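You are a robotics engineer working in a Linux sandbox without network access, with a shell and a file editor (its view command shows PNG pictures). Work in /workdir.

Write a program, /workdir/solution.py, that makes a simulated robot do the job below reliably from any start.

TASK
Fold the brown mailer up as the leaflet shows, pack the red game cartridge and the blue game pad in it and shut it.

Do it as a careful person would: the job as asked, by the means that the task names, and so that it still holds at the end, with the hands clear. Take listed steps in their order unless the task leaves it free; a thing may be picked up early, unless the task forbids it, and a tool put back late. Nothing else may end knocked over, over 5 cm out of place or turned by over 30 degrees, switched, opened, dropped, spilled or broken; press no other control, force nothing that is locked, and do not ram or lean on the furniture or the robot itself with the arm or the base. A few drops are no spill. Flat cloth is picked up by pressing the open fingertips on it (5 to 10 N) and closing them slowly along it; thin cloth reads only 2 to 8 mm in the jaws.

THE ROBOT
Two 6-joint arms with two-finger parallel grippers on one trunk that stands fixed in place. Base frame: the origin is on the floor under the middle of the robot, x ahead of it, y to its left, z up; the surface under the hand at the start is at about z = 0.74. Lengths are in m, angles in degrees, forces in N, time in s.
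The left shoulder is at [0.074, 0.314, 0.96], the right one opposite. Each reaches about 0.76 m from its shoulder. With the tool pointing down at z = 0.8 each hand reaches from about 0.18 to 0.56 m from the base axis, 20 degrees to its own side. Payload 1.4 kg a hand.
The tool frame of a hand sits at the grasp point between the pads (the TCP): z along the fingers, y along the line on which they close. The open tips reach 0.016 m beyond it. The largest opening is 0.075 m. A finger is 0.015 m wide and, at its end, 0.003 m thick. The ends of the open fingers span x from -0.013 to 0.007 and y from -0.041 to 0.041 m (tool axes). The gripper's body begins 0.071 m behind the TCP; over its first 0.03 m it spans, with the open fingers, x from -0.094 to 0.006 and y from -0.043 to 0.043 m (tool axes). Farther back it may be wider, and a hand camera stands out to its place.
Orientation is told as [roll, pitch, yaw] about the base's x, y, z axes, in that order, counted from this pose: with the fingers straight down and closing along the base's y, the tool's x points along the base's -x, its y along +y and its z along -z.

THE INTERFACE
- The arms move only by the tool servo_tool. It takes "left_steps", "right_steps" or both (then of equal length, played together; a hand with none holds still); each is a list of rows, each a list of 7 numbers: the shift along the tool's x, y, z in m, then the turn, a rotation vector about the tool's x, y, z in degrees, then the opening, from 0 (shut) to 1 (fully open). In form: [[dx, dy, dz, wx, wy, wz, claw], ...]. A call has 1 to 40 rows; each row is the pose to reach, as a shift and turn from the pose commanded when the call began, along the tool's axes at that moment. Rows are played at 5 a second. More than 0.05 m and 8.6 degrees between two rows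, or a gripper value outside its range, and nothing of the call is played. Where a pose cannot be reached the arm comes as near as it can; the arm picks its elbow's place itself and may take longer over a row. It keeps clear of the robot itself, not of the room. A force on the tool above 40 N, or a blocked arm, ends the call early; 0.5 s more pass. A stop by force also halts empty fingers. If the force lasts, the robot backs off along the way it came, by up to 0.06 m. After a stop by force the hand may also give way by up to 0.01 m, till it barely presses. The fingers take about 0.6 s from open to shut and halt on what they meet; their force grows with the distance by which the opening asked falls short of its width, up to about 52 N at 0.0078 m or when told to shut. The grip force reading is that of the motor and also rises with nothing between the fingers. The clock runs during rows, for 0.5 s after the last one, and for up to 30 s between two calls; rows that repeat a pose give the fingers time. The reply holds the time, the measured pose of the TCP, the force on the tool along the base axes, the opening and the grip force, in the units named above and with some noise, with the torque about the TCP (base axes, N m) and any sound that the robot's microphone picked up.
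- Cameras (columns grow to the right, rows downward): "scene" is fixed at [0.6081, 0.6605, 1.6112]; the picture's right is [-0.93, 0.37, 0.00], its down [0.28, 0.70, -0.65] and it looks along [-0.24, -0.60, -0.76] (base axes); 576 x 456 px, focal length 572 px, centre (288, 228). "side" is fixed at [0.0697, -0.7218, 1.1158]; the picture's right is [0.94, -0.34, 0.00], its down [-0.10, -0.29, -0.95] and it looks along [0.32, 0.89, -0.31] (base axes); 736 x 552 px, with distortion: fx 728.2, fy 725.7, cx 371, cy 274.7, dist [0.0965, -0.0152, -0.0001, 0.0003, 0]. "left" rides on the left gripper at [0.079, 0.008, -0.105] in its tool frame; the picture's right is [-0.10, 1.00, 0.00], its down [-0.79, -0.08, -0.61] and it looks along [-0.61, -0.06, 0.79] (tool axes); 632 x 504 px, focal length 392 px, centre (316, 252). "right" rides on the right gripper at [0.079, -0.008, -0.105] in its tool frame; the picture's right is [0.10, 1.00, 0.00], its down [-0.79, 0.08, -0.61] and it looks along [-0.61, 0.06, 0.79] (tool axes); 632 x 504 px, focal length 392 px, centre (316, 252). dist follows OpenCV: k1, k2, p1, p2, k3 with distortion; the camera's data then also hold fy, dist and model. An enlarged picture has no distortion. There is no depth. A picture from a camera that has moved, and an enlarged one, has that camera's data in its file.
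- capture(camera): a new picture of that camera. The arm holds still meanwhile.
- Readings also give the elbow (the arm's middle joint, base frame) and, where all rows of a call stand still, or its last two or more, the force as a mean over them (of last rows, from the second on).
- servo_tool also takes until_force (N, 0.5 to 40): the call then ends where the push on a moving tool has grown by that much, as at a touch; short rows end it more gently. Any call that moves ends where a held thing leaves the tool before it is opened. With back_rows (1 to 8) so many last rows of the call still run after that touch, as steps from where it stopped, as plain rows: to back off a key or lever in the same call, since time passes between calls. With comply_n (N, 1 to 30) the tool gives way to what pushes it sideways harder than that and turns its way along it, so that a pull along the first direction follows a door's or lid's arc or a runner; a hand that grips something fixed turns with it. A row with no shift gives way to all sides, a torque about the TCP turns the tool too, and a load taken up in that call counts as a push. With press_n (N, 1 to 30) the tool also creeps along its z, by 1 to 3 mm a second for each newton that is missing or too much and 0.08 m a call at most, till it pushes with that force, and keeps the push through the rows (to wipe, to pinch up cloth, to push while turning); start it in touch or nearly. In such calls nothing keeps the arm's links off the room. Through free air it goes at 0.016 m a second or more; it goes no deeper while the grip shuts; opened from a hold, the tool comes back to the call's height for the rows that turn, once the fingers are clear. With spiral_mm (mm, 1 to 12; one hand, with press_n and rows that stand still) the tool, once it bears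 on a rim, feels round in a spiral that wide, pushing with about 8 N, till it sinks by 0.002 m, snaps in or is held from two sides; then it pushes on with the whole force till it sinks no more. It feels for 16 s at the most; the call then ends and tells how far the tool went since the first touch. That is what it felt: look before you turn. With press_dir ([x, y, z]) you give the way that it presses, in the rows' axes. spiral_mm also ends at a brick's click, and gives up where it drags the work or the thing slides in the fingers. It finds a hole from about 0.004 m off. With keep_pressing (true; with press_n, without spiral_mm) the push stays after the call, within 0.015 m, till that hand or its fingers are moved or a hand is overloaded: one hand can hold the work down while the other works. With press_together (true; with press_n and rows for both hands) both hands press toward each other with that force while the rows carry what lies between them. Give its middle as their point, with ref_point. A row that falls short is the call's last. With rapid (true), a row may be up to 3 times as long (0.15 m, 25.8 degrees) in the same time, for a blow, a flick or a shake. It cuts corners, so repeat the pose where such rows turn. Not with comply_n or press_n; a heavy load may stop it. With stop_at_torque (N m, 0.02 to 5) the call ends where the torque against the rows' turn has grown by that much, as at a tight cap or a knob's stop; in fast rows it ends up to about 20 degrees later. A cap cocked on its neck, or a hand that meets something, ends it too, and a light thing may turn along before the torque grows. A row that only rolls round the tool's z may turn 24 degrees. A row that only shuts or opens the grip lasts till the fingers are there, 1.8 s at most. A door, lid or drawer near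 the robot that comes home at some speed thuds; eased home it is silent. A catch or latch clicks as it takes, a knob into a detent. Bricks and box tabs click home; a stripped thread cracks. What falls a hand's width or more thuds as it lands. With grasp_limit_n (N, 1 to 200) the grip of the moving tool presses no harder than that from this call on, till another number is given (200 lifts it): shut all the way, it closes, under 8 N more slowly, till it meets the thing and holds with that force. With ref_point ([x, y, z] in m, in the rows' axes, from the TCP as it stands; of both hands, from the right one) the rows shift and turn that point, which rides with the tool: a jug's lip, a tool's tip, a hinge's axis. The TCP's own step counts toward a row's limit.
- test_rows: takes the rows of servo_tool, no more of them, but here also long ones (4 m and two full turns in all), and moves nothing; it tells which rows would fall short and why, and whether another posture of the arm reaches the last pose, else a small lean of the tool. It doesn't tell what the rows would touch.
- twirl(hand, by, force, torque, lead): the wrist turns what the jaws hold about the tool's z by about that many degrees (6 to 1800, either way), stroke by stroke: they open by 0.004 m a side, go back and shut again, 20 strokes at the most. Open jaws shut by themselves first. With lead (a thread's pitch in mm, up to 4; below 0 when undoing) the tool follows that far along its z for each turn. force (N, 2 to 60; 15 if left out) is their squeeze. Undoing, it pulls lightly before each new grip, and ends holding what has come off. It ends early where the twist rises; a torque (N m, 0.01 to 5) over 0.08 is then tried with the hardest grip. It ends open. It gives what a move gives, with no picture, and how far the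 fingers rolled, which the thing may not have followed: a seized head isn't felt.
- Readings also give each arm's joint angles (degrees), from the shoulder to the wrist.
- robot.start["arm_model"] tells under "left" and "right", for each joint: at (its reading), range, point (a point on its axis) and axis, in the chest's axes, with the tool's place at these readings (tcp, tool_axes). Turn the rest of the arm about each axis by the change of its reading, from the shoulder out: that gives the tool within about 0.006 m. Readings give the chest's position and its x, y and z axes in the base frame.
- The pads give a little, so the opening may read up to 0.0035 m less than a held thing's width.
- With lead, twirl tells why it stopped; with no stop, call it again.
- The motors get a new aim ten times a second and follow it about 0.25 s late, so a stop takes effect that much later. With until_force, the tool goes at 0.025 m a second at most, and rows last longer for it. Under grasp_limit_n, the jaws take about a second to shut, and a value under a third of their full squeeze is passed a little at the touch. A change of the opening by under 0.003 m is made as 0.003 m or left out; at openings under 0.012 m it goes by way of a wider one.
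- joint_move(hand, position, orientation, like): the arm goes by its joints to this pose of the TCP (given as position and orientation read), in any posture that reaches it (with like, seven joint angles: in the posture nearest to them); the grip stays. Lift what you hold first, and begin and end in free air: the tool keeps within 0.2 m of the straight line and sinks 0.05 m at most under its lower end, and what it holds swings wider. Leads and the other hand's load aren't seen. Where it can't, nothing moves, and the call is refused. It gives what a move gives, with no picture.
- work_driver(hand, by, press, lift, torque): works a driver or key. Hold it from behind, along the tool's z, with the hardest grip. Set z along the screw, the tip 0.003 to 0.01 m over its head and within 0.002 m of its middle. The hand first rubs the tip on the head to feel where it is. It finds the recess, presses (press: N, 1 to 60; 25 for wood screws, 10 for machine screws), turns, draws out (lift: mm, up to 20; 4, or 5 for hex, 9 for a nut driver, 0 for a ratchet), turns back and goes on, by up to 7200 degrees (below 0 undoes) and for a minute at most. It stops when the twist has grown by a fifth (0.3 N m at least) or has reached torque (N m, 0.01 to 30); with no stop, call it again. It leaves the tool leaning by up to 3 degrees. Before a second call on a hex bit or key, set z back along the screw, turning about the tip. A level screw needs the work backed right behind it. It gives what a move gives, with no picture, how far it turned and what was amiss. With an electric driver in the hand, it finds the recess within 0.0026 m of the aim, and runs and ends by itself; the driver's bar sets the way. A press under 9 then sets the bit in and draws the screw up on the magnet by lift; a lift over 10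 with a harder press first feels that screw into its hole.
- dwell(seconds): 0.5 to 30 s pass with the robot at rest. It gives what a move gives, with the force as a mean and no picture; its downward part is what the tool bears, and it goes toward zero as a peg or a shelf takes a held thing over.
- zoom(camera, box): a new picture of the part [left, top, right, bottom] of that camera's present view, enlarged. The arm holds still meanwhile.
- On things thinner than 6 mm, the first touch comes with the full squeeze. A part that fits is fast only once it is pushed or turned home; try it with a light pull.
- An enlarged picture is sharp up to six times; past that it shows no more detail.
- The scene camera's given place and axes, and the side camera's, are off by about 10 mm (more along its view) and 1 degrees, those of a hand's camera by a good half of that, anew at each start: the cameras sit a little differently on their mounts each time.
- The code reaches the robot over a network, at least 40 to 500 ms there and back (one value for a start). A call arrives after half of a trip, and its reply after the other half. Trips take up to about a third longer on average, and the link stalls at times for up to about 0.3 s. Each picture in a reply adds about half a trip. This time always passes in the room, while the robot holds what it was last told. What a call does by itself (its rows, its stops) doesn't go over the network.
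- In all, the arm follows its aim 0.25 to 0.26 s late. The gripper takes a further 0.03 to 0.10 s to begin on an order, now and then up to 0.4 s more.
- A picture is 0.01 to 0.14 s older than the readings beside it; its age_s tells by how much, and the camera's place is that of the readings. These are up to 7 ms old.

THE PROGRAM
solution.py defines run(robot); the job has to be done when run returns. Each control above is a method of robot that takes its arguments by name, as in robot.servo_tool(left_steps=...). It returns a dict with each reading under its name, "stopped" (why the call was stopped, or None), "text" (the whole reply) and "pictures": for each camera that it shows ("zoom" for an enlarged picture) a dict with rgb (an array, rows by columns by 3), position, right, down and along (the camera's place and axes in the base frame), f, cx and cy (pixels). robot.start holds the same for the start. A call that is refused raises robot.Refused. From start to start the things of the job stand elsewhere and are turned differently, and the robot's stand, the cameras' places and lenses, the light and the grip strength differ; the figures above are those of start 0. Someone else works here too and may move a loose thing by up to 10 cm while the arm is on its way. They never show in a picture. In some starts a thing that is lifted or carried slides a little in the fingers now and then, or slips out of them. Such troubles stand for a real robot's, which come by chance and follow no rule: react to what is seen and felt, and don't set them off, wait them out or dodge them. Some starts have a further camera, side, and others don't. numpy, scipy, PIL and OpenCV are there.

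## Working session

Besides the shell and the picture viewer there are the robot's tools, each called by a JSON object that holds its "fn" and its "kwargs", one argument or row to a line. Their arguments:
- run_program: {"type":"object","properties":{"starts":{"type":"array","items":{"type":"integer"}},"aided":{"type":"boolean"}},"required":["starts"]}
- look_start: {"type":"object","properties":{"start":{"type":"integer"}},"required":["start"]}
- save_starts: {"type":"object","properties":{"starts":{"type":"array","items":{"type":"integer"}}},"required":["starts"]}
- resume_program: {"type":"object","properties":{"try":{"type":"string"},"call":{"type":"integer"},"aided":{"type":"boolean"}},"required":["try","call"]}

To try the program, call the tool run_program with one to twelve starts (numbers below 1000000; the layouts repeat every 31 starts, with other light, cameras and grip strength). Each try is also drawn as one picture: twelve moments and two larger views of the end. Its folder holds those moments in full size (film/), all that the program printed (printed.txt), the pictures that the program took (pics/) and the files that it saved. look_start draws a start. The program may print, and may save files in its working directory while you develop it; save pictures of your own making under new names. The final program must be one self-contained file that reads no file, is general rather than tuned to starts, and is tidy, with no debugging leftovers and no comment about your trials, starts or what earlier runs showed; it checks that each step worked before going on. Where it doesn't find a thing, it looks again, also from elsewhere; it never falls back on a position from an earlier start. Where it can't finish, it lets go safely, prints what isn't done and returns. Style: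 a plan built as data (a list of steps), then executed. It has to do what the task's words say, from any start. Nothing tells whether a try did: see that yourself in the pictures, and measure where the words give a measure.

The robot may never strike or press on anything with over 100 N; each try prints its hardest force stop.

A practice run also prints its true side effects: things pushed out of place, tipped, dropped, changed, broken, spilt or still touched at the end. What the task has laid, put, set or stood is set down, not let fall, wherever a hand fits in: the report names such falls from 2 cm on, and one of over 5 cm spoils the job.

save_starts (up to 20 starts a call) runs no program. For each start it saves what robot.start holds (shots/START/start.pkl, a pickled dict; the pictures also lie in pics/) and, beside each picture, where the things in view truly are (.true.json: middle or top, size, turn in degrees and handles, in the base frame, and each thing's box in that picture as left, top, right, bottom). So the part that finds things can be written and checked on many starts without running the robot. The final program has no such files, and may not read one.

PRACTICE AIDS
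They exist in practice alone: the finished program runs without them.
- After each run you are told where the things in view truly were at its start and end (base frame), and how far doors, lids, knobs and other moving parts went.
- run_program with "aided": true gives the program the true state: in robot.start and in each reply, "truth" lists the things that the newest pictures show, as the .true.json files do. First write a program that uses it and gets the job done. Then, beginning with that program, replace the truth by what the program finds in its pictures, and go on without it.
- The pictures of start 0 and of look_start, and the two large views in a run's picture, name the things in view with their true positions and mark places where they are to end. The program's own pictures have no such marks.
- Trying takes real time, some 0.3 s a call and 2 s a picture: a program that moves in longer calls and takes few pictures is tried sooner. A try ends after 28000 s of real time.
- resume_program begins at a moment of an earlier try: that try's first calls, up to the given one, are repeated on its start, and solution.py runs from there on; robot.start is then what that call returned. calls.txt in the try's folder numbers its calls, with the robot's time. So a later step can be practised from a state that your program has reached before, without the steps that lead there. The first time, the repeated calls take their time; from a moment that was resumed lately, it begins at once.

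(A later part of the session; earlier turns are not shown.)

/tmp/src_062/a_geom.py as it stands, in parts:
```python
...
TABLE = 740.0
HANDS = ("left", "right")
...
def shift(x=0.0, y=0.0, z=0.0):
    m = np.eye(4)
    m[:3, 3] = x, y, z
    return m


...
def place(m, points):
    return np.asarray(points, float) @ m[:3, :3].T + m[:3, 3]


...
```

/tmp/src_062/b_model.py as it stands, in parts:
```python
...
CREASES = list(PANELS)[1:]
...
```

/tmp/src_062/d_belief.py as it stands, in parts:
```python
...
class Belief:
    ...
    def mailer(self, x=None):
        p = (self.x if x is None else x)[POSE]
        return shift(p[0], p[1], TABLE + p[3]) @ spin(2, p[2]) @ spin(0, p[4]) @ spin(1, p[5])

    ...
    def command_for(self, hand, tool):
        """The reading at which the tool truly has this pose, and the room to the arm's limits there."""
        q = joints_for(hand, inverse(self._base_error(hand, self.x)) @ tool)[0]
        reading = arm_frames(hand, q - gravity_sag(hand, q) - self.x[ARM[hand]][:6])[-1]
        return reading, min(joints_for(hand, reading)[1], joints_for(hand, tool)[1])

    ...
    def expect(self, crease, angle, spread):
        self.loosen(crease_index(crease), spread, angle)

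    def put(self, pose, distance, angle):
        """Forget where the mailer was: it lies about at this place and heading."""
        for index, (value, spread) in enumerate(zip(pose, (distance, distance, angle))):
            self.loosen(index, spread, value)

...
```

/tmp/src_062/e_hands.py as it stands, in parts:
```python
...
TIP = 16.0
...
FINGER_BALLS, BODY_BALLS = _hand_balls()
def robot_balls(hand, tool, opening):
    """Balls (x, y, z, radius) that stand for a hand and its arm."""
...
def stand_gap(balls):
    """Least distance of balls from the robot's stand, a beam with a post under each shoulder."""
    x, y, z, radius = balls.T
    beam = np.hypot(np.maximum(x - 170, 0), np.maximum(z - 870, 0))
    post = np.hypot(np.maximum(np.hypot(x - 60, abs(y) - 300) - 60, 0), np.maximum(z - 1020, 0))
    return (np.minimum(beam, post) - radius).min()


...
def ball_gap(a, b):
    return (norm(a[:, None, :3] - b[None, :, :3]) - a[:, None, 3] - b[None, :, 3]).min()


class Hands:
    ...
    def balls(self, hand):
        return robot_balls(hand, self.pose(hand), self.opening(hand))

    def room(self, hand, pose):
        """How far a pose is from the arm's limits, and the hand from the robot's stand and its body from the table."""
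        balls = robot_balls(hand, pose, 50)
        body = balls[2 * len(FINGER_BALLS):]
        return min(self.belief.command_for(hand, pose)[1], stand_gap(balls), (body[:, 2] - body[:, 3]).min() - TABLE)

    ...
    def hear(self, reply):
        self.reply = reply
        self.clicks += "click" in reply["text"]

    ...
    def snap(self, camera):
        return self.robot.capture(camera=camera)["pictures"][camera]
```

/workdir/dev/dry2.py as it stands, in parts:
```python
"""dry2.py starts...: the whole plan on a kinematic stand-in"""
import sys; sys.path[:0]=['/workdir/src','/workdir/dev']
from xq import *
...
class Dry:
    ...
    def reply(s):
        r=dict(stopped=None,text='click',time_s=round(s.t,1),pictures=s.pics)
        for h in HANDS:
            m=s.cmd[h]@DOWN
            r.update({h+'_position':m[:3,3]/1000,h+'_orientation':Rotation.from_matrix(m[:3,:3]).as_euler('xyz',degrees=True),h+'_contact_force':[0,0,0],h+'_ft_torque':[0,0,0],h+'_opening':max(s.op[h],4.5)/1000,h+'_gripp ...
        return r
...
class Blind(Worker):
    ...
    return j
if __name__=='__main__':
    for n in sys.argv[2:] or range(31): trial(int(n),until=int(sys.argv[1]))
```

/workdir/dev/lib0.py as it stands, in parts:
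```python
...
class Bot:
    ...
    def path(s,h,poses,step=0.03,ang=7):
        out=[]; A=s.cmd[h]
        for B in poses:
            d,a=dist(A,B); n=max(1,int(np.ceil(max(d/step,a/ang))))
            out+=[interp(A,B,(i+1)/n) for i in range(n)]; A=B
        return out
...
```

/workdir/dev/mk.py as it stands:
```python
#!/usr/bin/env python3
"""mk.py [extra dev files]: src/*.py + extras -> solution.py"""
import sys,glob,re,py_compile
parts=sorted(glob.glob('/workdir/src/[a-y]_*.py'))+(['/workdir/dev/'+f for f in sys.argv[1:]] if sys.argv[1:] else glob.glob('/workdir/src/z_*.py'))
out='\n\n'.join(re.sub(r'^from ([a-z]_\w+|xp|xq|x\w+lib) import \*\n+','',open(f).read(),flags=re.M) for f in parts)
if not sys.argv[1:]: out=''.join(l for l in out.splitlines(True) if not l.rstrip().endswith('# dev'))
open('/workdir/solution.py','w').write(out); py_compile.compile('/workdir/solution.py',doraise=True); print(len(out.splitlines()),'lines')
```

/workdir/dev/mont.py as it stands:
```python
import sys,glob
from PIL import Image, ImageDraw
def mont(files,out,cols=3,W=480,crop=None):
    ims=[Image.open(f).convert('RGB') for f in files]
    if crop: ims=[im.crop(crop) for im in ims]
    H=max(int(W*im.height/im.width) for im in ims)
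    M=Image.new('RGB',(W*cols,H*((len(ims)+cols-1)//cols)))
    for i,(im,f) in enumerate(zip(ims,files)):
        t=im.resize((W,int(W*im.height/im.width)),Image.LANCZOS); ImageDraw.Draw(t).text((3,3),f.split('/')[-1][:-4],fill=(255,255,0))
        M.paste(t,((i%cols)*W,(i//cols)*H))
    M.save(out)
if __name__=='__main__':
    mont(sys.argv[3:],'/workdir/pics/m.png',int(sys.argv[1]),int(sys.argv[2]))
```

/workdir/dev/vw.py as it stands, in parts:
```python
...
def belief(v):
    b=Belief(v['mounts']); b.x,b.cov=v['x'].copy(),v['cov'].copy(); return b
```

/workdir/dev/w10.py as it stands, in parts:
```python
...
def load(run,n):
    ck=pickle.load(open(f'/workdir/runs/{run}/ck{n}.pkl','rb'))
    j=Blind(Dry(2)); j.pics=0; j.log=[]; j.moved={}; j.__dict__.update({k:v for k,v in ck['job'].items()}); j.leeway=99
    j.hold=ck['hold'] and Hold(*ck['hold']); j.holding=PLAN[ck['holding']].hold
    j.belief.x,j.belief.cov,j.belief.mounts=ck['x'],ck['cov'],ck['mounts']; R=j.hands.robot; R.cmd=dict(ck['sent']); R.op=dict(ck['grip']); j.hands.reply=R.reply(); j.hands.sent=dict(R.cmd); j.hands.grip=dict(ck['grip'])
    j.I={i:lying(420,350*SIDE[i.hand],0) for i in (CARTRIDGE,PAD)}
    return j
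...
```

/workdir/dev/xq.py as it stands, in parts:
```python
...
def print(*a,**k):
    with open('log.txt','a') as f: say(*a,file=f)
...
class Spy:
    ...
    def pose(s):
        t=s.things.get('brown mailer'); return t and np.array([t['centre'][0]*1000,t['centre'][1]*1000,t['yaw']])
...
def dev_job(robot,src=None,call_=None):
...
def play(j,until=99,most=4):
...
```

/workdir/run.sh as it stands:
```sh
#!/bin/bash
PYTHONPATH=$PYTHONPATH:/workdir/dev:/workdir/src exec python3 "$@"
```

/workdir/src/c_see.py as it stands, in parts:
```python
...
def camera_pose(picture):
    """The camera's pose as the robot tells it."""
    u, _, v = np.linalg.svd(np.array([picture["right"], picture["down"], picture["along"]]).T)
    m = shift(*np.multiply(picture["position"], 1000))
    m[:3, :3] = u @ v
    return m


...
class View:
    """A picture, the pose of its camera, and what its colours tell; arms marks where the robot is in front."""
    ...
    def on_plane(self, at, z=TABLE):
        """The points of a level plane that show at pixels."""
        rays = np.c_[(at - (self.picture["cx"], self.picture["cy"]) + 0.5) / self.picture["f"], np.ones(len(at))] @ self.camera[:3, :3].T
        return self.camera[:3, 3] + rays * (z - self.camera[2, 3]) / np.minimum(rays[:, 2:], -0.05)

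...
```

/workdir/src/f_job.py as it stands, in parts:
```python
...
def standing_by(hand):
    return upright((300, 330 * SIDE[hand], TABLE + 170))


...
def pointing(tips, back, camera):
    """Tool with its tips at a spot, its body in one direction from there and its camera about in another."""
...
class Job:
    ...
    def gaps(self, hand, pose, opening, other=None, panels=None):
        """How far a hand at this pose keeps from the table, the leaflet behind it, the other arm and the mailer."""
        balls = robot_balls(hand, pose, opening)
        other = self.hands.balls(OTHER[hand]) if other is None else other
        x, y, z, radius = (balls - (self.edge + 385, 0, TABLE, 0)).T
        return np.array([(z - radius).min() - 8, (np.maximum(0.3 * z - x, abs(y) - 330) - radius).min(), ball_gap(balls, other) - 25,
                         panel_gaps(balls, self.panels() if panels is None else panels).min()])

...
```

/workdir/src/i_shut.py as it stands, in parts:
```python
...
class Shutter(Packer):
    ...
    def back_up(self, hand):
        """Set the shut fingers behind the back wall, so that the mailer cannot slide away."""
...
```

```bash
cd /workdir && ls runs/070_start160/pics | tail -16; sed -n '484,496p' runs/070_start160/calls.txt | tr '\n' ';'; cat > dev/w16.py <<'E'
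import sys; sys.path[:0]=['/workdir/src','/workdir/dev']
from dry2 import *
def setup(x,y,yaw,edge=165):
    j=Blind(Dry(5)); j.pics=0; j.edge=edge; j.leeway=99; j.home=np.array([np.clip(edge+65,390,422),8,-90.])
    j.belief.put((x,y,yaw),1,1)
    for c in CREASES: j.belief.expect(c,90,1)
    j.belief.expect('lid',0,1); j.belief.expect('flap',56,1)
    for s in HANDS: j.belief.expect(s+' wing',97,1)
    j.hands.robot.cmd={h:j.belief.command_for(h,standing_by(h))[0] for h in HANDS}; j.hands.reply=j.hands.robot.reply(); j.hands.sent=dict(j.hands.robot.cmd)
    return j
if __name__=='__main__':
  for yaw in (-98,-94,-90,-86,-82):
    for x in (365,380,397,410,420):
        out=''
        for y in (-20,-5,8,23,36):
            j=setup(x,y,yaw)
            behind=lambda y: j.belief.mailer() @ pointing((0, y, 34), (0.93, 0.12, 0.35), (0, -1, 0))
            pre=shift(*j.belief.mailer()[:3,:3]@(20,12,12))@behind(66)
            try: j.back_up('right'); r='ok'
            except Trouble as e: r='NO'
            out+=f' | {r} {j.hands.room("right",pre):.0f} {j.gaps("right",pre,0).round()}'
        print(yaw,x,out)
E
./run.sh dev/w16.py
```

```text
552_right.json
552_right.png
554_right.json
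554_right.png
557_right.json
557_right.png
560_right.json
560_right.png
562_right.json
562_right.png
567_right.json
567_right.png
569_right.json
569_right.png
571_right.json
571_right.png
484 1021.8 s capture;485 1031.4 s servo_tool;486 1031.5 s capture;487 1044.0 s servo_tool;488 1047.5 s servo_tool;489 1047.6 s capture;490 1053.5 s servo_tool;491 1053.6 s capture;492 1056.2 s servo_tool;493 1056.3 s capture;494 1065.2 s servo_tool;495 1066.2 s servo_tool;496 1067.2 s servo_tool;-98 365  | ok 21 [ 24.  28. 348.  22.] | ok 22 [ 24.  28. 335.  22.] | ok 23 [ 24.  28. 324.  22.] | ok 24 [ 24.  28. 311.  22.] | ok 25 [ 24.  28. 301.  22.]
-98 380  | ok 21 [ 24.  13. 350.  22.] | ok 22 [ 24.  13. 337.  22.] | ok 22 [ 24.  13. 326.  22.] | ok 24 [ 24.  13. 314.  22.] | ok 25 [ 24.  13. 303.  22.]
-98 397  | ok 21 [ 24.  -4. 353.  22.] | ok 21 [ 24.  -4. 341.  22.] | ok 22 [ 24.  -4. 330.  22.] | ok 23 [ 24.  -4. 317.  22.] | ok 24 [ 24.  -4. 307.  22.]
-98 410  | ok 20 [ 24. -17. 356.  22.] | ok 21 [ 24. -17. 344.  22.] | ok 22 [ 24. -17. 333.  22.] | ok 23 [ 24. -17. 321.  22.] | ok 24 [ 24. -17. 310.  22.]
-98 420  | ok 20 [ 24. -27. 359.  22.] | ok 21 [ 24. -27. 346.  22.] | ok 22 [ 24. -27. 335.  22.] | ok 23 [ 24. -27. 323.  22.] | ok 24 [ 24. -27. 313.  22.]
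-94 365  | ok 20 [ 24.  18. 344.  22.] | ok 20 [ 24.  19. 331.  22.] | ok 21 [ 24.  19. 320.  22.] | ok 22 [ 24.  19. 308.  22.] | ok 23 [ 24.  19. 297.  22.]
-94 380  | ok 19 [ 24.   3. 346.  22.] | ok 20 [ 24.   4. 333.  22.] | ok 21 [ 24.   4. 323.  22.] | ok 22 [ 24.   4. 310.  22.] | ok 22 [ 24.   4. 300.  22.]
-94 397  | ok 19 [ 24. -15. 349.  22.] | ok 20 [ 24. -13. 337.  22.] | ok 21 [ 24. -13. 326.  22.] | ok 21 [ 24. -13. 314.  22.] | ok 22 [ 24. -13. 303.  22.]
-94 410  | ok 19 [ 24. -28. 352.  22.] | ok 20 [ 24. -26. 340.  22.] | ok 20 [ 24. -26. 329.  22.] | ok 21 [ 24. -26. 317.  22.] | ok 22 [ 24. -26. 307.  22.]
-94 420  | ok 19 [ 24. -38. 355.  22.] | ok 20 [ 24. -36. 343.  22.] | ok 20 [ 24. -36. 332.  22.] | ok 21 [ 24. -36. 320.  22.] | ok 22 [ 24. -36. 310.  22.]
-90 365  | ok 19 [ 24.   2. 340.  22.] | ok 19 [ 24.   4. 327.  22.] | ok 20 [ 24.   6. 316.  22.] | ok 20 [ 24.   8. 304.  22.] | ok 21 [ 24.  10. 293.  22.]
-90 380  | ok 19 [ 24. -14. 342.  22.] | ok 19 [ 24. -12. 329.  22.] | ok 19 [ 24. -10. 319.  22.] | ok 20 [ 24.  -7. 306.  22.] | ok 21 [ 24.  -5. 296.  22.]
-90 397  | ok 18 [ 24. -31. 346.  22.] | ok 19 [ 24. -29. 333.  22.] | ok 19 [ 24. -27. 322.  22.] | ok 20 [ 24. -25. 310.  22.] | ok 20 [ 24. -23. 300.  22.]
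-90 410  | ok 18 [ 24. -45. 349.  22.] | ok 19 [ 24. -43. 336.  22.] | ok 19 [ 24. -41. 326.  22.] | ok 20 [ 24. -39. 313.  22.] | ok 20 [ 24. -37. 303.  22.]
-90 420  | ok 18 [ 24. -55. 351.  22.] | ok 19 [ 24. -53. 339.  22.] | ok 19 [ 24. -51. 328.  22.] | ok 20 [ 24. -49. 316.  22.] | ok 20 [ 24. -47. 306.  22.]
-86 365  | ok 18 [ 24. -14. 336.  22.] | ok 18 [ 24. -12. 323.  22.] | ok 19 [ 24. -10. 312.  22.] | ok 19 [ 24.  -8. 300.  22.] | ok 20 [ 24.  -6. 289.  22.]
-86 380  | ok 18 [ 24. -29. 338.  22.] | ok 18 [ 24. -27. 325.  22.] | ok 19 [ 24. -26. 315.  22.] | ok 19 [ 24. -23. 302.  22.] | ok 19 [ 24. -22. 292.  22.]
-86 397  | ok 18 [ 24. -46. 341.  22.] | ok 18 [ 24. -45. 329.  22.] | ok 18 [ 24. -43. 318.  22.] | ok 19 [ 24. -41. 306.  22.] | ok 19 [ 24. -39. 296.  22.]
-86 410  | ok 18 [ 24. -60. 345.  22.] | ok 18 [ 24. -58. 332.  22.] | ok 18 [ 24. -57. 322.  22.] | ok 19 [ 24. -55. 310.  22.] | ok 19 [ 24. -53. 300.  22.]
-86 420  | ok 8 [ 24. -70. 347.  22.] | ok 11 [ 24. -68. 335.  22.] | ok 12 [ 24. -67. 325.  22.] | ok 13 [ 24. -65. 313.  22.] | ok 13 [ 24. -63. 303.  22.]
-82 365  | ok 18 [ 24. -27. 331.  22.] | ok 18 [ 24. -26. 318.  22.] | ok 18 [ 24. -24. 308.  22.] | ok 18 [ 24. -23. 295.  22.] | ok 19 [ 24. -21. 285.  22.]
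-82 380  | ok 18 [ 24. -42. 334.  22.] | ok 18 [ 24. -41. 321.  22.] | ok 18 [ 24. -40. 310.  22.] | ok 18 [ 24. -38. 298.  22.] | ok 19 [ 24. -37. 288.  22.]
-82 397  | ok 8 [ 24. -60. 337.  22.] | ok 10 [ 24. -58. 325.  22.] | ok 11 [ 24. -57. 314.  22.] | ok 12 [ 24. -56. 302.  22.] | ok 13 [ 24. -54. 292.  22.]
-82 410  | NO -5 [ 24. -68. 341.  22.] | NO -3 [ 24. -69. 328.  22.] | NO -2 [ 24. -69. 318.  22.] | NO -1 [ 24. -68. 306.  22.] | NO -1 [ 24. -67. 296.  22.]
-82 420  | NO -16 [ 24. -67. 343.  22.] | NO -14 [ 24. -68. 331.  22.] | NO -13 [ 24. -69. 321.  22.] | NO -12 [ 24. -68. 309.  22.] | NO -11 [ 24. -67. 299.  22.]
```

```bash
cd /workdir && sed -n '462,484p' runs/070_start160/calls.txt | tr '\n' ';'; echo; python3 - <<'E'
import json,glob
fs=sorted(glob.glob('/workdir/runs/070_start160/pics/*.json'))[-16:]
for f in fs:
    d=json.load(open(f)); print(f[-14:],[round(v,3) for v in d['position']],[round(v,2) for v in d['along']])
E
python3 dev/mont.py 4 400 $(ls runs/070_start160/pics/*.png | tail -16)
```

```text
462 948.5 s capture;463 951.5 s servo_tool;464 952.5 s servo_tool;465 957.8 s servo_tool;466 961.4 s servo_tool;467 963.6 s servo_tool;468 963.8 s capture;469 969.5 s servo_tool;470 977.0 s servo_tool;471 978.0 s servo_tool;472 978.1 s capture;473 987.5 s servo_tool;474 987.6 s capture;475 1000.5 s servo_tool;476 1004.0 s servo_tool;477 1004.1 s capture;478 1010.0 s servo_tool;479 1010.1 s capture;480 1012.5 s servo_tool;481 1012.6 s capture;482 1020.6 s servo_tool;483 1021.7 s servo_tool;484 1021.8 s capture;
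531_right.json [0.359, -0.212, 0.971] [0.5, 0.84, -0.21]
533_right.json [0.373, -0.118, 1.001] [0.13, 0.89, -0.45]
535_right.json [0.357, -0.119, 1.011] [0.11, 0.89, -0.44]
538_right.json [0.405, -0.12, 0.829] [0.47, 0.86, -0.17]
540_right.json [0.257, -0.077, 0.89] [0.48, 0.76, -0.43]
544_right.json [0.359, -0.213, 0.973] [0.5, 0.84, -0.21]
546_right.json [0.374, -0.118, 1.0] [0.13, 0.89, -0.44]
548_right.json [0.358, -0.12, 1.01] [0.11, 0.89, -0.44]
552_right.json [0.405, -0.12, 0.827] [0.47, 0.86, -0.17]
554_right.json [0.257, -0.078, 0.89] [0.48, 0.76, -0.44]
557_right.json [0.359, -0.212, 0.972] [0.5, 0.84, -0.2]
560_right.json [0.372, -0.118, 1.002] [0.13, 0.89, -0.44]
562_right.json [0.358, -0.12, 1.011] [0.1, 0.89, -0.44]
567_right.json [0.405, -0.119, 0.828] [0.47, 0.87, -0.17]
569_right.json [0.407, -0.12, 0.829] [0.47, 0.87, -0.17]
571_right.json [0.26, -0.075, 0.889] [0.48, 0.76, -0.44]
```

View /workdir/pics/m.png

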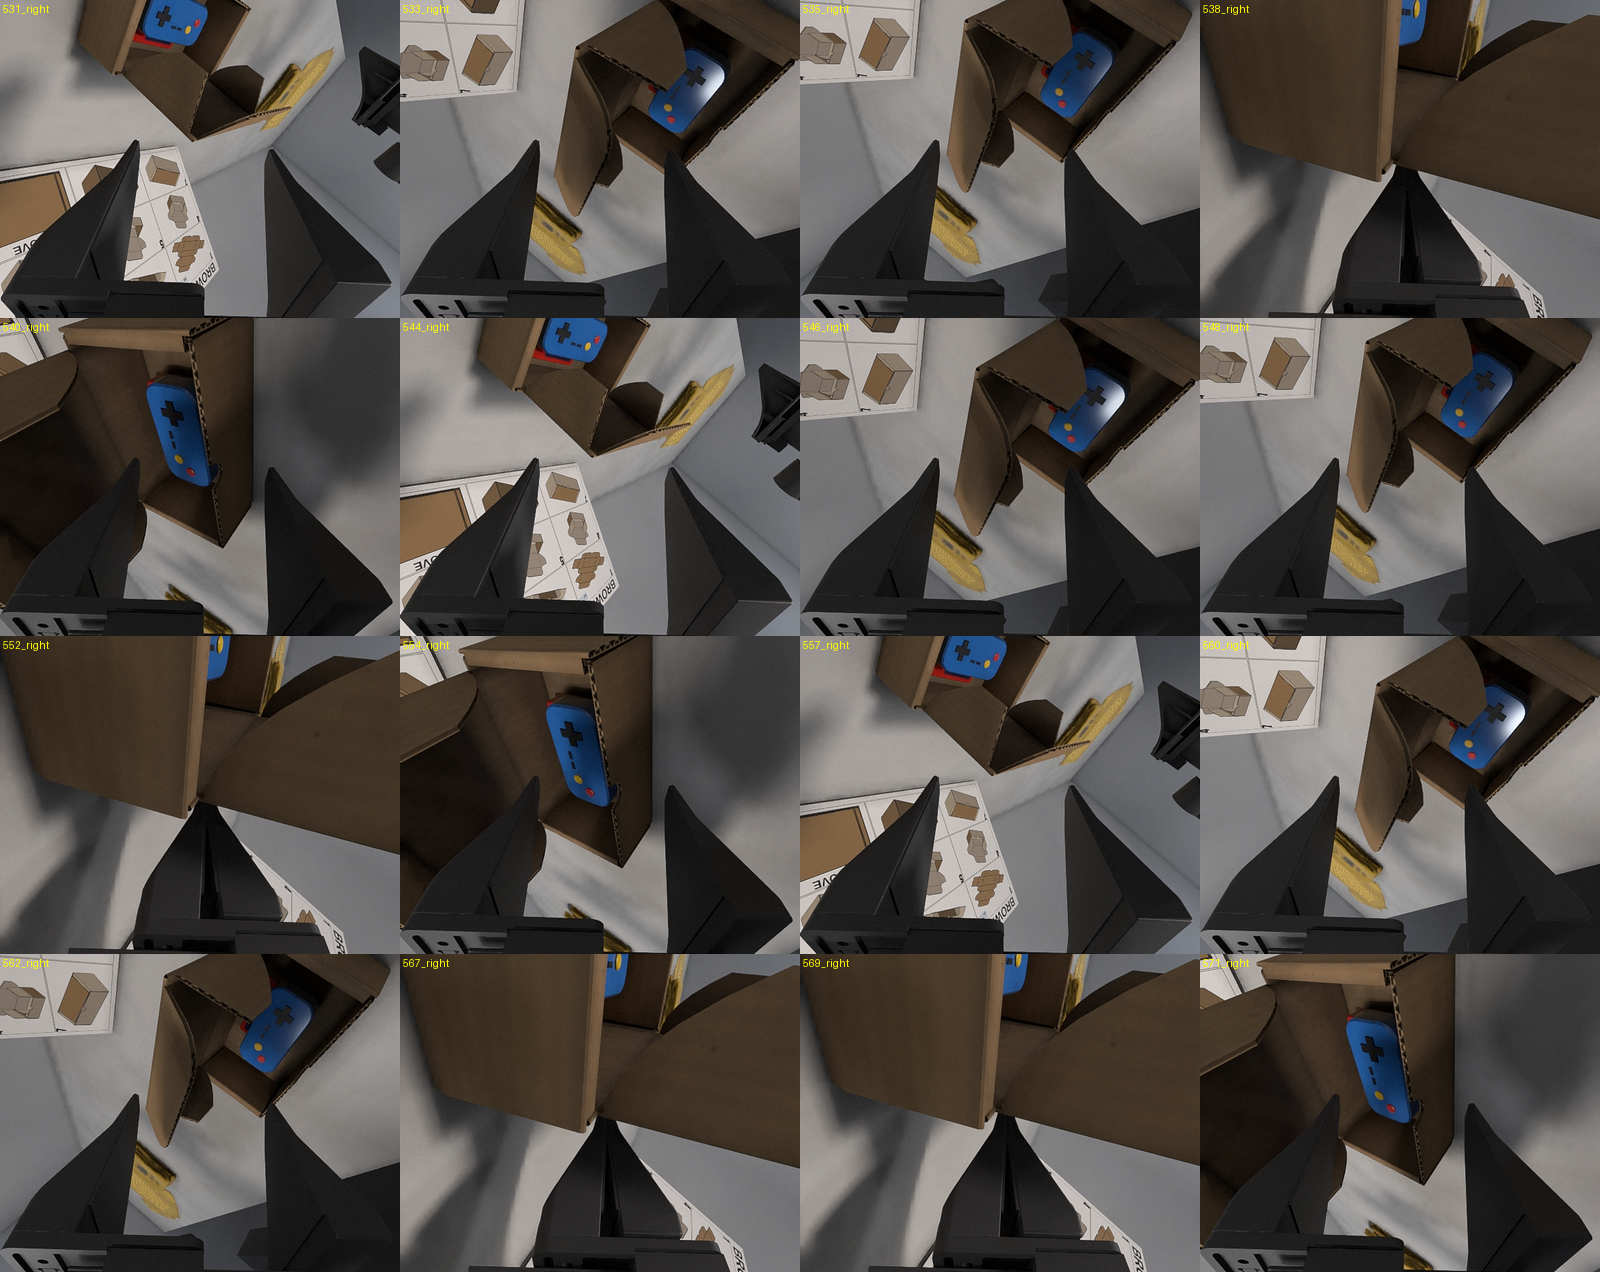

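```bash
cd /workdir && for s in 160 161 170; do echo "== $s"; awk '$2>60 && $2<200' runs/070_start$s/calls.txt | tr '\n' ';' | sed 's/ s servo_tool/v/g; s/ s capture/C/g; s/ s joint_move/ JOINT/g'; echo; done; cat runs/070_start160/pics/000_scene.json | tr -d ' \n'; ls runs/070_start16[01]/film runs/070_start170/film
```

```text
== 160
36 62.5v;37 62.6C;38 65.5v;39 65.6C;40 67.2v;41 67.3C;42 68.9v;43 69.9v;44 70.9v;45 72.0v;46 73.6v;47 75.8v;48 77.0v;49 78.5v;50 79.5v;51 81.5v;52 84.2v;53 85.7v;54 85.8C;55 88.3v;56 91.8v;57 95.2v;58 96.2v;59 97.2v;60 97.3C;61 100.2v;62 105.7v;63 107.1v;64 108.2v;65 110.2v;66 111.0 JOINT;67 115.0v;68 116.0v;69 118.0v;70 118.9 JOINT;71 122.0v;72 126.6v;73 126.7C;74 131.8v;75 134.9v;76 138.4v;77 139.4v;78 140.5v;79 141.5v;80 141.6C;81 144.2v;82 147.1v;83 148.6v;84 149.6v;85 150.6v;86 153.1v;87 156.2v;88 160.6v;89 160.7C;90 163.4v;91 164.4v;92 164.5C;93 166.0v;94 167.9v;95 170.4v;96 170.5C;97 171.9v;98 174.9v;99 176.6v;100 177.6v;101 179.9v;102 181.9v;103 183.6v;104 184.8v;105 186.1v;106 187.2 s dwell;107 189.8v;108 191.6v;109 192.8v;110 198.3v;
== 161
32 61.5v;33 62.8v;34 66.1v;35 67.2v;36 69.3v;37 71.8v;38 73.4v;39 73.6C;40 76.8v;41 76.9C;42 79.8v;43 79.9C;44 81.6v;45 81.8C;46 83.5v;47 84.5v;48 86.2v;49 87.3v;50 88.4v;51 90.9v;52 92.2v;53 95.4v;54 97.5v;55 100.4v;56 102.0v;57 102.2C;58 105.3v;59 109.0v;60 113.2v;61 114.2v;62 115.3v;63 116.4v;64 116.6C;65 119.6v;66 126.6v;67 127.7v;68 129.8v;69 130.7 JOINT;70 134.1v;71 135.2v;72 137.1v;73 138.0 JOINT;74 141.2v;75 146.6v;76 146.7C;77 152.9v;78 156.0v;79 159.6v;80 160.7v;81 160.9C;82 163.8v;83 168.3v;84 169.8v;85 170.9v;86 172.2v;87 174.5v;88 177.9v;89 183.2v;90 183.3C;91 189.7v;92 190.9v;93 192.0v;94 193.1v;95 193.2C;96 195.1v;97 197.0v;98 199.5v;
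== 170
30 61.6v;31 62.8v;32 65.3v;33 66.5v;34 69.5v;35 76.0v;36 76.2C;37 80.5v;38 80.6C;39 81.1C;40 83.3v;41 83.4C;42 85.0v;43 85.2C;44 88.0v;45 88.1C;46 92.4v;47 92.6C;48 94.0v;49 94.2C;50 95.8v;51 96.8v;52 98.5v;53 99.5v;54 101.8v;55 103.0v;56 106.9v;57 109.0v;58 111.8v;59 113.3v;60 113.5C;61 115.8v;62 119.6v;63 122.8v;64 124.0v;65 124.1C;66 125.4v;67 126.6v;68 128.3v;69 129.4v;70 130.4v;71 131.4v;72 131.6C;73 134.6v;74 140.7v;75 141.8v;76 143.8v;77 144.7 JOINT;78 147.8v;79 148.9v;80 150.9v;81 151.8 JOINT;82 155.1v;83 161.6v;84 161.7C;85 168.9v;86 172.7v;87 175.8v;88 176.0C;89 179.0v;90 182.1v;91 183.6v;92 186.1v;93 189.7v;94 193.4v;95 193.6C;96 197.9v;
{"position":[0.7039,0.5614,1.5318],"right":[-0.8236,0.5672,0.0],"down":[0.4152,0.6028,-0.6813],"along":[-0.3865,-0.5611,-0.732],"f":576.2,"cx":288.0,"cy":228.0,"age_s":0.107}runs/070_start160/film:
00_0s.png
01_34s.png
02_82s.png
03_122s.png
04_175s.png
05_247s.png
06_385s.png
07_539s.png
08_673s.png
09_796s.png
10_988s.png
11_1136s.png

runs/070_start161/film:
00_0s.png
01_42s.png
02_73s.png
03_127s.png
04_190s.png
05_265s.png
06_368s.png
07_506s.png
08_667s.png
09_828s.png
10_970s.png
11_1112s.png

runs/070_start170/film:
00_0s.png
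01_35s.png
02_81s.png
03_113s.png
04_162s.png
05_259s.png
06_366s.png
07_568s.png
08_672s.png
09_786s.png
10_966s.png
11_1112s.png
```

View /workdir/runs/070_start160/pics/000_scene.png

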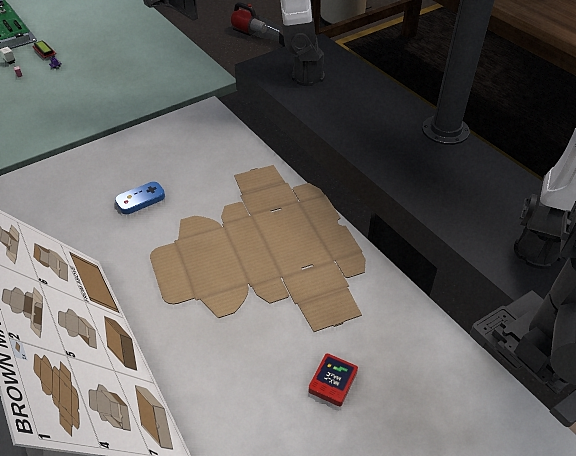

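```bash
cd /workdir && cat > dev/w17.py <<'E'
import sys; sys.path[:0]=['/workdir/src','/workdir/dev']
from xq import *
from builtins import print
d=json.load(open('/workdir/runs/070_start160/pics/000_scene.json')); d['rgb']=cv2.imread('/workdir/runs/070_start160/pics/000_scene.png')[...,::-1]
v=View(d,camera_pose(d),0,np.zeros(d['rgb'].shape[:2],bool))
print(v.on_plane(np.array([(99,258),(188,448),(218,97),(365,232),(576,440)],float)))
E
./run.sh dev/w17.py
cat > dev/y8.py <<'E'
from xq import *
def run(robot):
    j=dev_job(robot); j.patience=3; hands=j.hands; hear=hands.hear
    def heard(r):
        hear(r)
        if j.step==3 and 'left_position' in r:
            s=''
            for h in HANDS:
                P=hands.pose(h); b=robot_balls(h,P,0)
                s+=f'\n      {h[0]} tip{place(P,(0,0,TIP))} z{P[:3,2]*100} F{r[h+"_contact_force"]} q{np.array(r[h+"_joint angles"])} stand{stand_gap(b):.0f} body{(b[2*len(FINGER_BALLS):,2]-b[2*len(FINGER_BALLS):,3]).min()-TABLE:.0f} lf{j.gaps(h,P,0)[1]:.0f}'
            print(f'  call{j.robot.n} {r["stopped"]} gap{ball_gap(hands.balls("left"),hands.balls("right")):.0f}',s)
            if r['stopped']:
                for c in ('scene','left','right'): hands.snap(c)
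    hands.hear=heard
    play(j,4)
E
python3 dev/mk.py xq.py y8.py
```

```text
[[ 605.9 -175.5  740. ]
 [ 635.8  219.7  740. ]
 [ 181.5 -488.6  740. ]
 [ 173.4   45.8  740. ]
 [ 183.9  517.3  740. ]]
2151 lines
```

{"fn": "run_program", "kwargs": {
  "starts": [160,161,170],
  "aided": true
}}

```text
start 160: the program ran to its end; ended at 150 s after 87 calls; force stops 0; side effects: none; picture: runs/071_start160/film.png
truly, at the start (base frame, m): brown mailer middle [0.294, -0.028, 0.741], turned -103.0 degrees; red game cartridge middle [0.41, 0.248, 0.748], turned -61.0 degrees; brown mailer inside top [0.298, -0.029, 0.743], turned -103.0 degrees; blue game pad middle [0.48, -0.279, 0.748], turned -91.0 degrees; brown mailer right inner wall middle [0.255, -0.2, 0.741], turned to -0.0 degrees (shut 90.0, open 0.0); brown mailer left inner wall middle [0.334, 0.144, 0.741], turned to -0.0 degrees (shut 90.0, open 0.0); folded yellow t-shirt middle [0.486, 0.725, 0.771], turned -89.0 degrees; folded yellow t-shirt middle [0.478, 0.717, 0.75], turned -91.0 degrees; brown mailer right wall top middle [0.262, -0.169, 0.741], turned to -0.0 degrees (shut 90.0, open 0.0); brown mailer left wall top middle [0.327, 0.113, 0.741], turned to -0.0 degrees (shut 90.0, open 0.0); brown mailer right outer wall middle [0.269, -0.138, 0.741], turned to -0.0 degrees (shut 90.0, open 0.0); brown mailer right back ear middle [0.346, -0.144, 0.741], turned to 0.0 degrees (shut 90.0, open 0.0); brown mailer left front ear middle [0.242, 0.088, 0.741], turned to -0.0 degrees (shut 90.0, open 0.0); brown mailer left outer wall middle [0.319, 0.082, 0.741], turned to -0.0 degrees (shut 90.0, open 0.0); brown mailer right lid wing middle [0.424, -0.153, 0.741],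 turned to 0.0 degrees (shut 90.0, open 0.0); brown mailer right front ear middle [0.197, -0.11, 0.741], turned to -0.0 degrees (shut 90.0, open 0.0)
truly, at the end (base frame, m): brown mailer middle [0.367, 0.019, 0.742], turned -176.0 degrees; red game cartridge middle [0.41, 0.361, 0.748], turned -87.0 degrees; brown mailer inside top [0.367, 0.015, 0.743], turned -176.0 degrees; blue game pad middle [0.48, -0.333, 0.748], turned -87.0 degrees; brown mailer front wall middle [0.362, 0.096, 0.742], turned to 0.0 degrees (shut 90.0, open 0.0); brown mailer back wall middle [0.372, -0.059, 0.742], turned to -0.0 degrees (shut 90.0, open 0.0); brown mailer right front ear middle [0.261, 0.089, 0.742], turned to 0.0 degrees (shut 90.0, open 0.0); brown mailer right outer wall middle [0.254, 0.011, 0.742], turned to 0.0 degrees (shut 90.0, open 0.0); brown mailer left front ear middle [0.463, 0.102, 0.742], turned to 0.0 degrees (shut 90.0, open 0.0); brown mailer left outer wall middle [0.479, 0.026, 0.742], turned to 0.0 degrees (shut 90.0, open 0.0); brown mailer right back ear middle [0.271, -0.064, 0.742], turned to 0.1 degrees (shut 90.0, open 0.0); brown mailer right wall top middle [0.222, 0.009, 0.742], turned to 0.0 degrees (shut 90.0, open 0.0); brown mailer left back ear middle [0.472, -0.051, 0.742], turned to 0.1 degrees (shut 90.0, open 0.0); brown mailer left wall top middle [0.511, 0.028, 0.742], turned to 0.3 degrees (shut 90.0, open 0.0); brown mailer right inner wall middle [0.191, 0.007, 0.742], turned to 0.0 degrees (shut 90.0, open 0.0); brown mailer lid middle [0.377, -0.135, 0.741], turned to 0.0 degrees (shut 90.0, open 0.0)
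truly, parts that move: brown mailer right inner wall turns from 90 (shut) to 0 (open) degrees: -0 at the start, -0 to -0 on the way, 0 at the end; brown mailer left inner wall turns from 90 (shut) to 0 (open) degrees: -0 at the start, -0 to -0 on the way, -0 at the end; brown mailer right wall top turns from 90 (shut) to 0 (open) degrees: -0 at the start, -0 to -0 on the way, 0 at the end; brown mailer left wall top turns from 90 (shut) to 0 (open) degrees: -0 at the start, -0 to 0.3 on the way, 0.3 at the end; brown mailer right outer wall turns from 90 (shut) to 0 (open) degrees: -0 at the start, -0 to -0 on the way, 0 at the end; brown mailer right back ear turns from 90 (shut) to 0 (open) degrees: 0 at the start, 0 to 0.1 on the way, 0.1 at the end; brown mailer left front ear turns from 90 (shut) to 0 (open) degrees: -0 at the start, -0 to 0.1 on the way, 0 at the end; brown mailer left outer wall turns from 90 (shut) to 0 (open) degrees: -0 at the start, -0 to -0 on the way, 0 at the end
ok 4

start 161: the program ran to its end; ended at 196 s after 99 calls; force stops 1, the hardest at 40 N; side effects: none; picture: runs/071_start161/film.png
truly, at the start (base frame, m): brown mailer middle [0.382, -0.158, 0.741], turned -97.0 degrees; red game cartridge middle [0.489, 0.054, 0.748], turned 25.0 degrees; brown mailer inside top [0.386, -0.158, 0.743], turned -97.0 degrees; blue game pad middle [0.473, -0.368, 0.748], turned -60.0 degrees; brown mailer right inner wall middle [0.36, -0.333, 0.741], turned to -0.0 degrees (shut 90.0, open 0.0); folded yellow t-shirt middle [0.536, 0.625, 0.771], turned -89.0 degrees; folded yellow t-shirt middle [0.528, 0.617, 0.75], turned -91.0 degrees; brown mailer right wall top middle [0.364, -0.301, 0.741], turned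 to -0.0 degrees (shut 90.0, open 0.0); brown mailer right front ear middle [0.293, -0.249, 0.741], turned to -0.0 degrees (shut 90.0, open 0.0); brown mailer right outer wall middle [0.368, -0.269, 0.741], turned to -0.0 degrees (shut 90.0, open 0.0); brown mailer left inner wall middle [0.403, 0.017, 0.741], turned to -0.0 degrees (shut 90.0, open 0.0)
truly, at the end (base frame, m): brown mailer middle [0.361, -0.002, 0.742], turned 180.0 degrees; red game cartridge middle [0.497, 0.338, 0.748], turned 90.0 degrees; brown mailer inside top [0.361, -0.006, 0.743], turned 180.0 degrees; blue game pad middle [0.495, -0.378, 0.748], turned -89.0 degrees; brown mailer front wall middle [0.362, 0.076, 0.742], turned to 0.0 degrees (shut 90.0, open 0.0); brown mailer back wall middle [0.361, -0.08, 0.742], turned to -0.0 degrees (shut 90.0, open 0.0); brown mailer right outer wall middle [0.249, -0.001, 0.742], turned to 0.0 degrees (shut 90.0, open 0.0); brown mailer right front ear middle [0.26, 0.075, 0.742], turned to 0.1 degrees (shut 90.0, open 0.0); brown mailer left front ear middle [0.463, 0.075, 0.741], turned to -0.0 degrees (shut 90.0, open 0.0); brown mailer left outer wall middle [0.474, -0.002, 0.742], turned to 0.0 degrees (shut 90.0, open 0.0); brown mailer right back ear middle [0.26, -0.078, 0.742], turned to 0.1 degrees (shut 90.0, open 0.0); brown mailer right wall top middle [0.216, -0.001, 0.742], turned to 0.0 degrees (shut 90.0, open 0.0); brown mailer left back ear middle [0.462, -0.078, 0.742], turned to 0.1 degrees (shut 90.0, open 0.0); brown mailer left wall top middle [0.506, -0.002, 0.742], turned to 0.0 degrees (shut 90.0, open 0.0); brown mailer right inner wall middle [0.185, -0.001, 0.742], turned to 0.0 degrees (shut 90.0, open 0.0); brown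 mailer lid middle [0.361, -0.156, 0.742], turned to 0.0 degrees (shut 90.0, open 0.0)
truly, parts that move: brown mailer right inner wall turns from 90 (shut) to 0 (open) degrees: -0 at the start, -0 to -0 on the way, 0 at the end; brown mailer right wall top turns from 90 (shut) to 0 (open) degrees: -0 at the start, -0 to -0 on the way, 0 at the end; brown mailer right front ear turns from 90 (shut) to 0 (open) degrees: -0 at the start, -0 to 0.1 on the way, 0.1 at the end; brown mailer right outer wall turns from 90 (shut) to 0 (open) degrees: -0 at the start, -0 to -0 on the way, 0 at the end; brown mailer left inner wall turns from 90 (shut) to 0 (open) degrees: -0 at the start, -0 to -0 on the way, -0 at the end; brown mailer left wall top turns from 90 (shut) to 0 (open) degrees: -0 at the start, -0 to -0 on the way, 0 at the end; brown mailer left front ear turns from 90 (shut) to 0 (open) degrees: -0 at the start, -0.2 to -0 on the way, -0 at the end; brown mailer left outer wall turns from 90 (shut) to 0 (open) degrees: -0 at the start, -0 to -0 on the way, 0 at the end
ok 4

start 170: the program ran to its end; ended at 194 s after 97 calls; force stops 0; side effects: none; picture: runs/071_start170/film.png
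truly, at the start (base frame, m): brown mailer middle [0.458, 0.041, 0.741], turned -47.0 degrees; red game cartridge middle [0.392, 0.278, 0.748], turned -147.0 degrees; brown mailer inside top [0.461, 0.043, 0.743], turned -47.0 degrees; blue game pad middle [0.337, -0.156, 0.748], turned 176.0 degrees; brown mailer left inner wall middle [0.337, 0.169, 0.741], turned to -0.0 degrees (shut 90.0, open 0.0); brown mailer left wall top middle [0.359, 0.146, 0.741], turned to -0.0 degrees (shut 90.0, open 0.0); brown mailer left outer wall middle [0.381, 0.122, 0.741], turned to -0.0 degrees (shut 90.0, open 0.0); brown mailer left back ear middle [0.444, 0.167, 0.741], turned to 0.0 degrees (shut 90.0, open 0.0); brown mailer left front ear middle [0.333, 0.062, 0.741], turned to -0.0 degrees (shut 90.0, open 0.0); brown mailer left lid wing middle [0.507, 0.214, 0.741], turned to 0.0 degrees (shut 90.0, open 0.0); brown mailer back wall middle [0.515, 0.094, 0.741], turned to -0.0 degrees (shut 90.0, open 0.0); brown mailer front wall middle [0.402, -0.013, 0.741], turned to 0.0 degrees (shut 90.0, open 0.0); brown mailer lid middle [0.571, 0.147, 0.741], turned to -0.0 degrees (shut 90.0, open 0.0); brown mailer tuck flap middle [0.623, 0.196, 0.741], turned to -0.0 degrees (shut 90.0, open 0.0); brown mailer right back ear middle [0.583, 0.02, 0.741], turned to 0.0 degrees (shut 90.0, open 0.0); brown mailer right outer wall middle [0.536, -0.041, 0.741], turned to -0.0 degrees (shut 90.0, open 0.0)
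truly, at the end (base frame, m): brown mailer middle [0.379, 0.0, 0.742], turned -2.0 degrees; red game cartridge middle [0.378, 0.372, 0.748], turned -60.0 degrees; brown mailer inside top [0.379, 0.004, 0.743], turned -2.0 degrees; blue game pad middle [0.366, -0.343, 0.748], turned 59.0 degrees; brown mailer front wall middle [0.376, -0.078, 0.742], turned to 0.0 degrees (shut 90.0, open 0.0); brown mailer back wall middle [0.381, 0.078, 0.742], turned to -0.0 degrees (shut 90.0, open 0.0); brown mailer left outer wall middle [0.266, 0.003, 0.742], turned to 0.0 degrees (shut 90.0, open 0.0); brown mailer left front ear middle [0.275, -0.074, 0.742], turned to 0.1 degrees (shut 90.0, open 0.0); brown mailer right front ear middle [0.478, -0.08, 0.741], turned to -0.0 degrees (shut 90.0, open 0.0); brown mailer right outer wall middle [0.491, -0.004, 0.742], turned to 0.0 degrees (shut 90.0, open 0.0); brown mailer left back ear middle [0.28, 0.079, 0.742], turned to 0.1 degrees (shut 90.0, open 0.0); brown mailer left wall top middle [0.234, 0.004, 0.742], turned to -0.0 degrees (shut 90.0, open 0.0); brown mailer right back ear middle [0.482, 0.073, 0.742], turned to 0.1 degrees (shut 90.0, open 0.0); brown mailer right wall top middle [0.524, -0.005, 0.742], turned to -0.0 degrees (shut 90.0, open 0.0); brown mailer left inner wall middle [0.202, 0.005, 0.742], turned to -0.0 degrees (shut 90.0, open 0.0); brown mailer lid middle [0.383, 0.154, 0.741], turned to 0.0 degrees (shut 90.0, open 0.0)
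truly, parts that move: brown mailer left inner wall turns from 90 (shut) to 0 (open) degrees: -0 at the start, -0 to -0 on the way, -0 at the end; brown mailer left wall top turns from 90 (shut) to 0 (open) degrees: -0 at the start, -0 to -0 on the way, -0 at the end; brown mailer left outer wall turns from 90 (shut) to 0 (open) degrees: -0 at the start, -0 to -0 on the way, 0 at the end; brown mailer left back ear turns from 90 (shut) to 0 (open) degrees: 0 at the start, 0 to 0.1 on the way, 0.1 at the end; brown mailer left front ear turns from 90 (shut) to 0 (open) degrees: -0 at the start, -0 to 0.1 on the way, 0.1 at the end; brown mailer left lid wing turns from 90 (shut) to 0 (open) degrees: 0 at the start, -0.4 to 0 on the way, -0 at the end; brown mailer back wall turns from 90 (shut) to 0 (open) degrees: -0 at the start, -0 to -0 on the way, -0 at the end; brown mailer front wall turns from 90 (shut) to 0 (open) degrees: 0 at the start, 0 to 0 on the way, 0 at the end
ok 4
```

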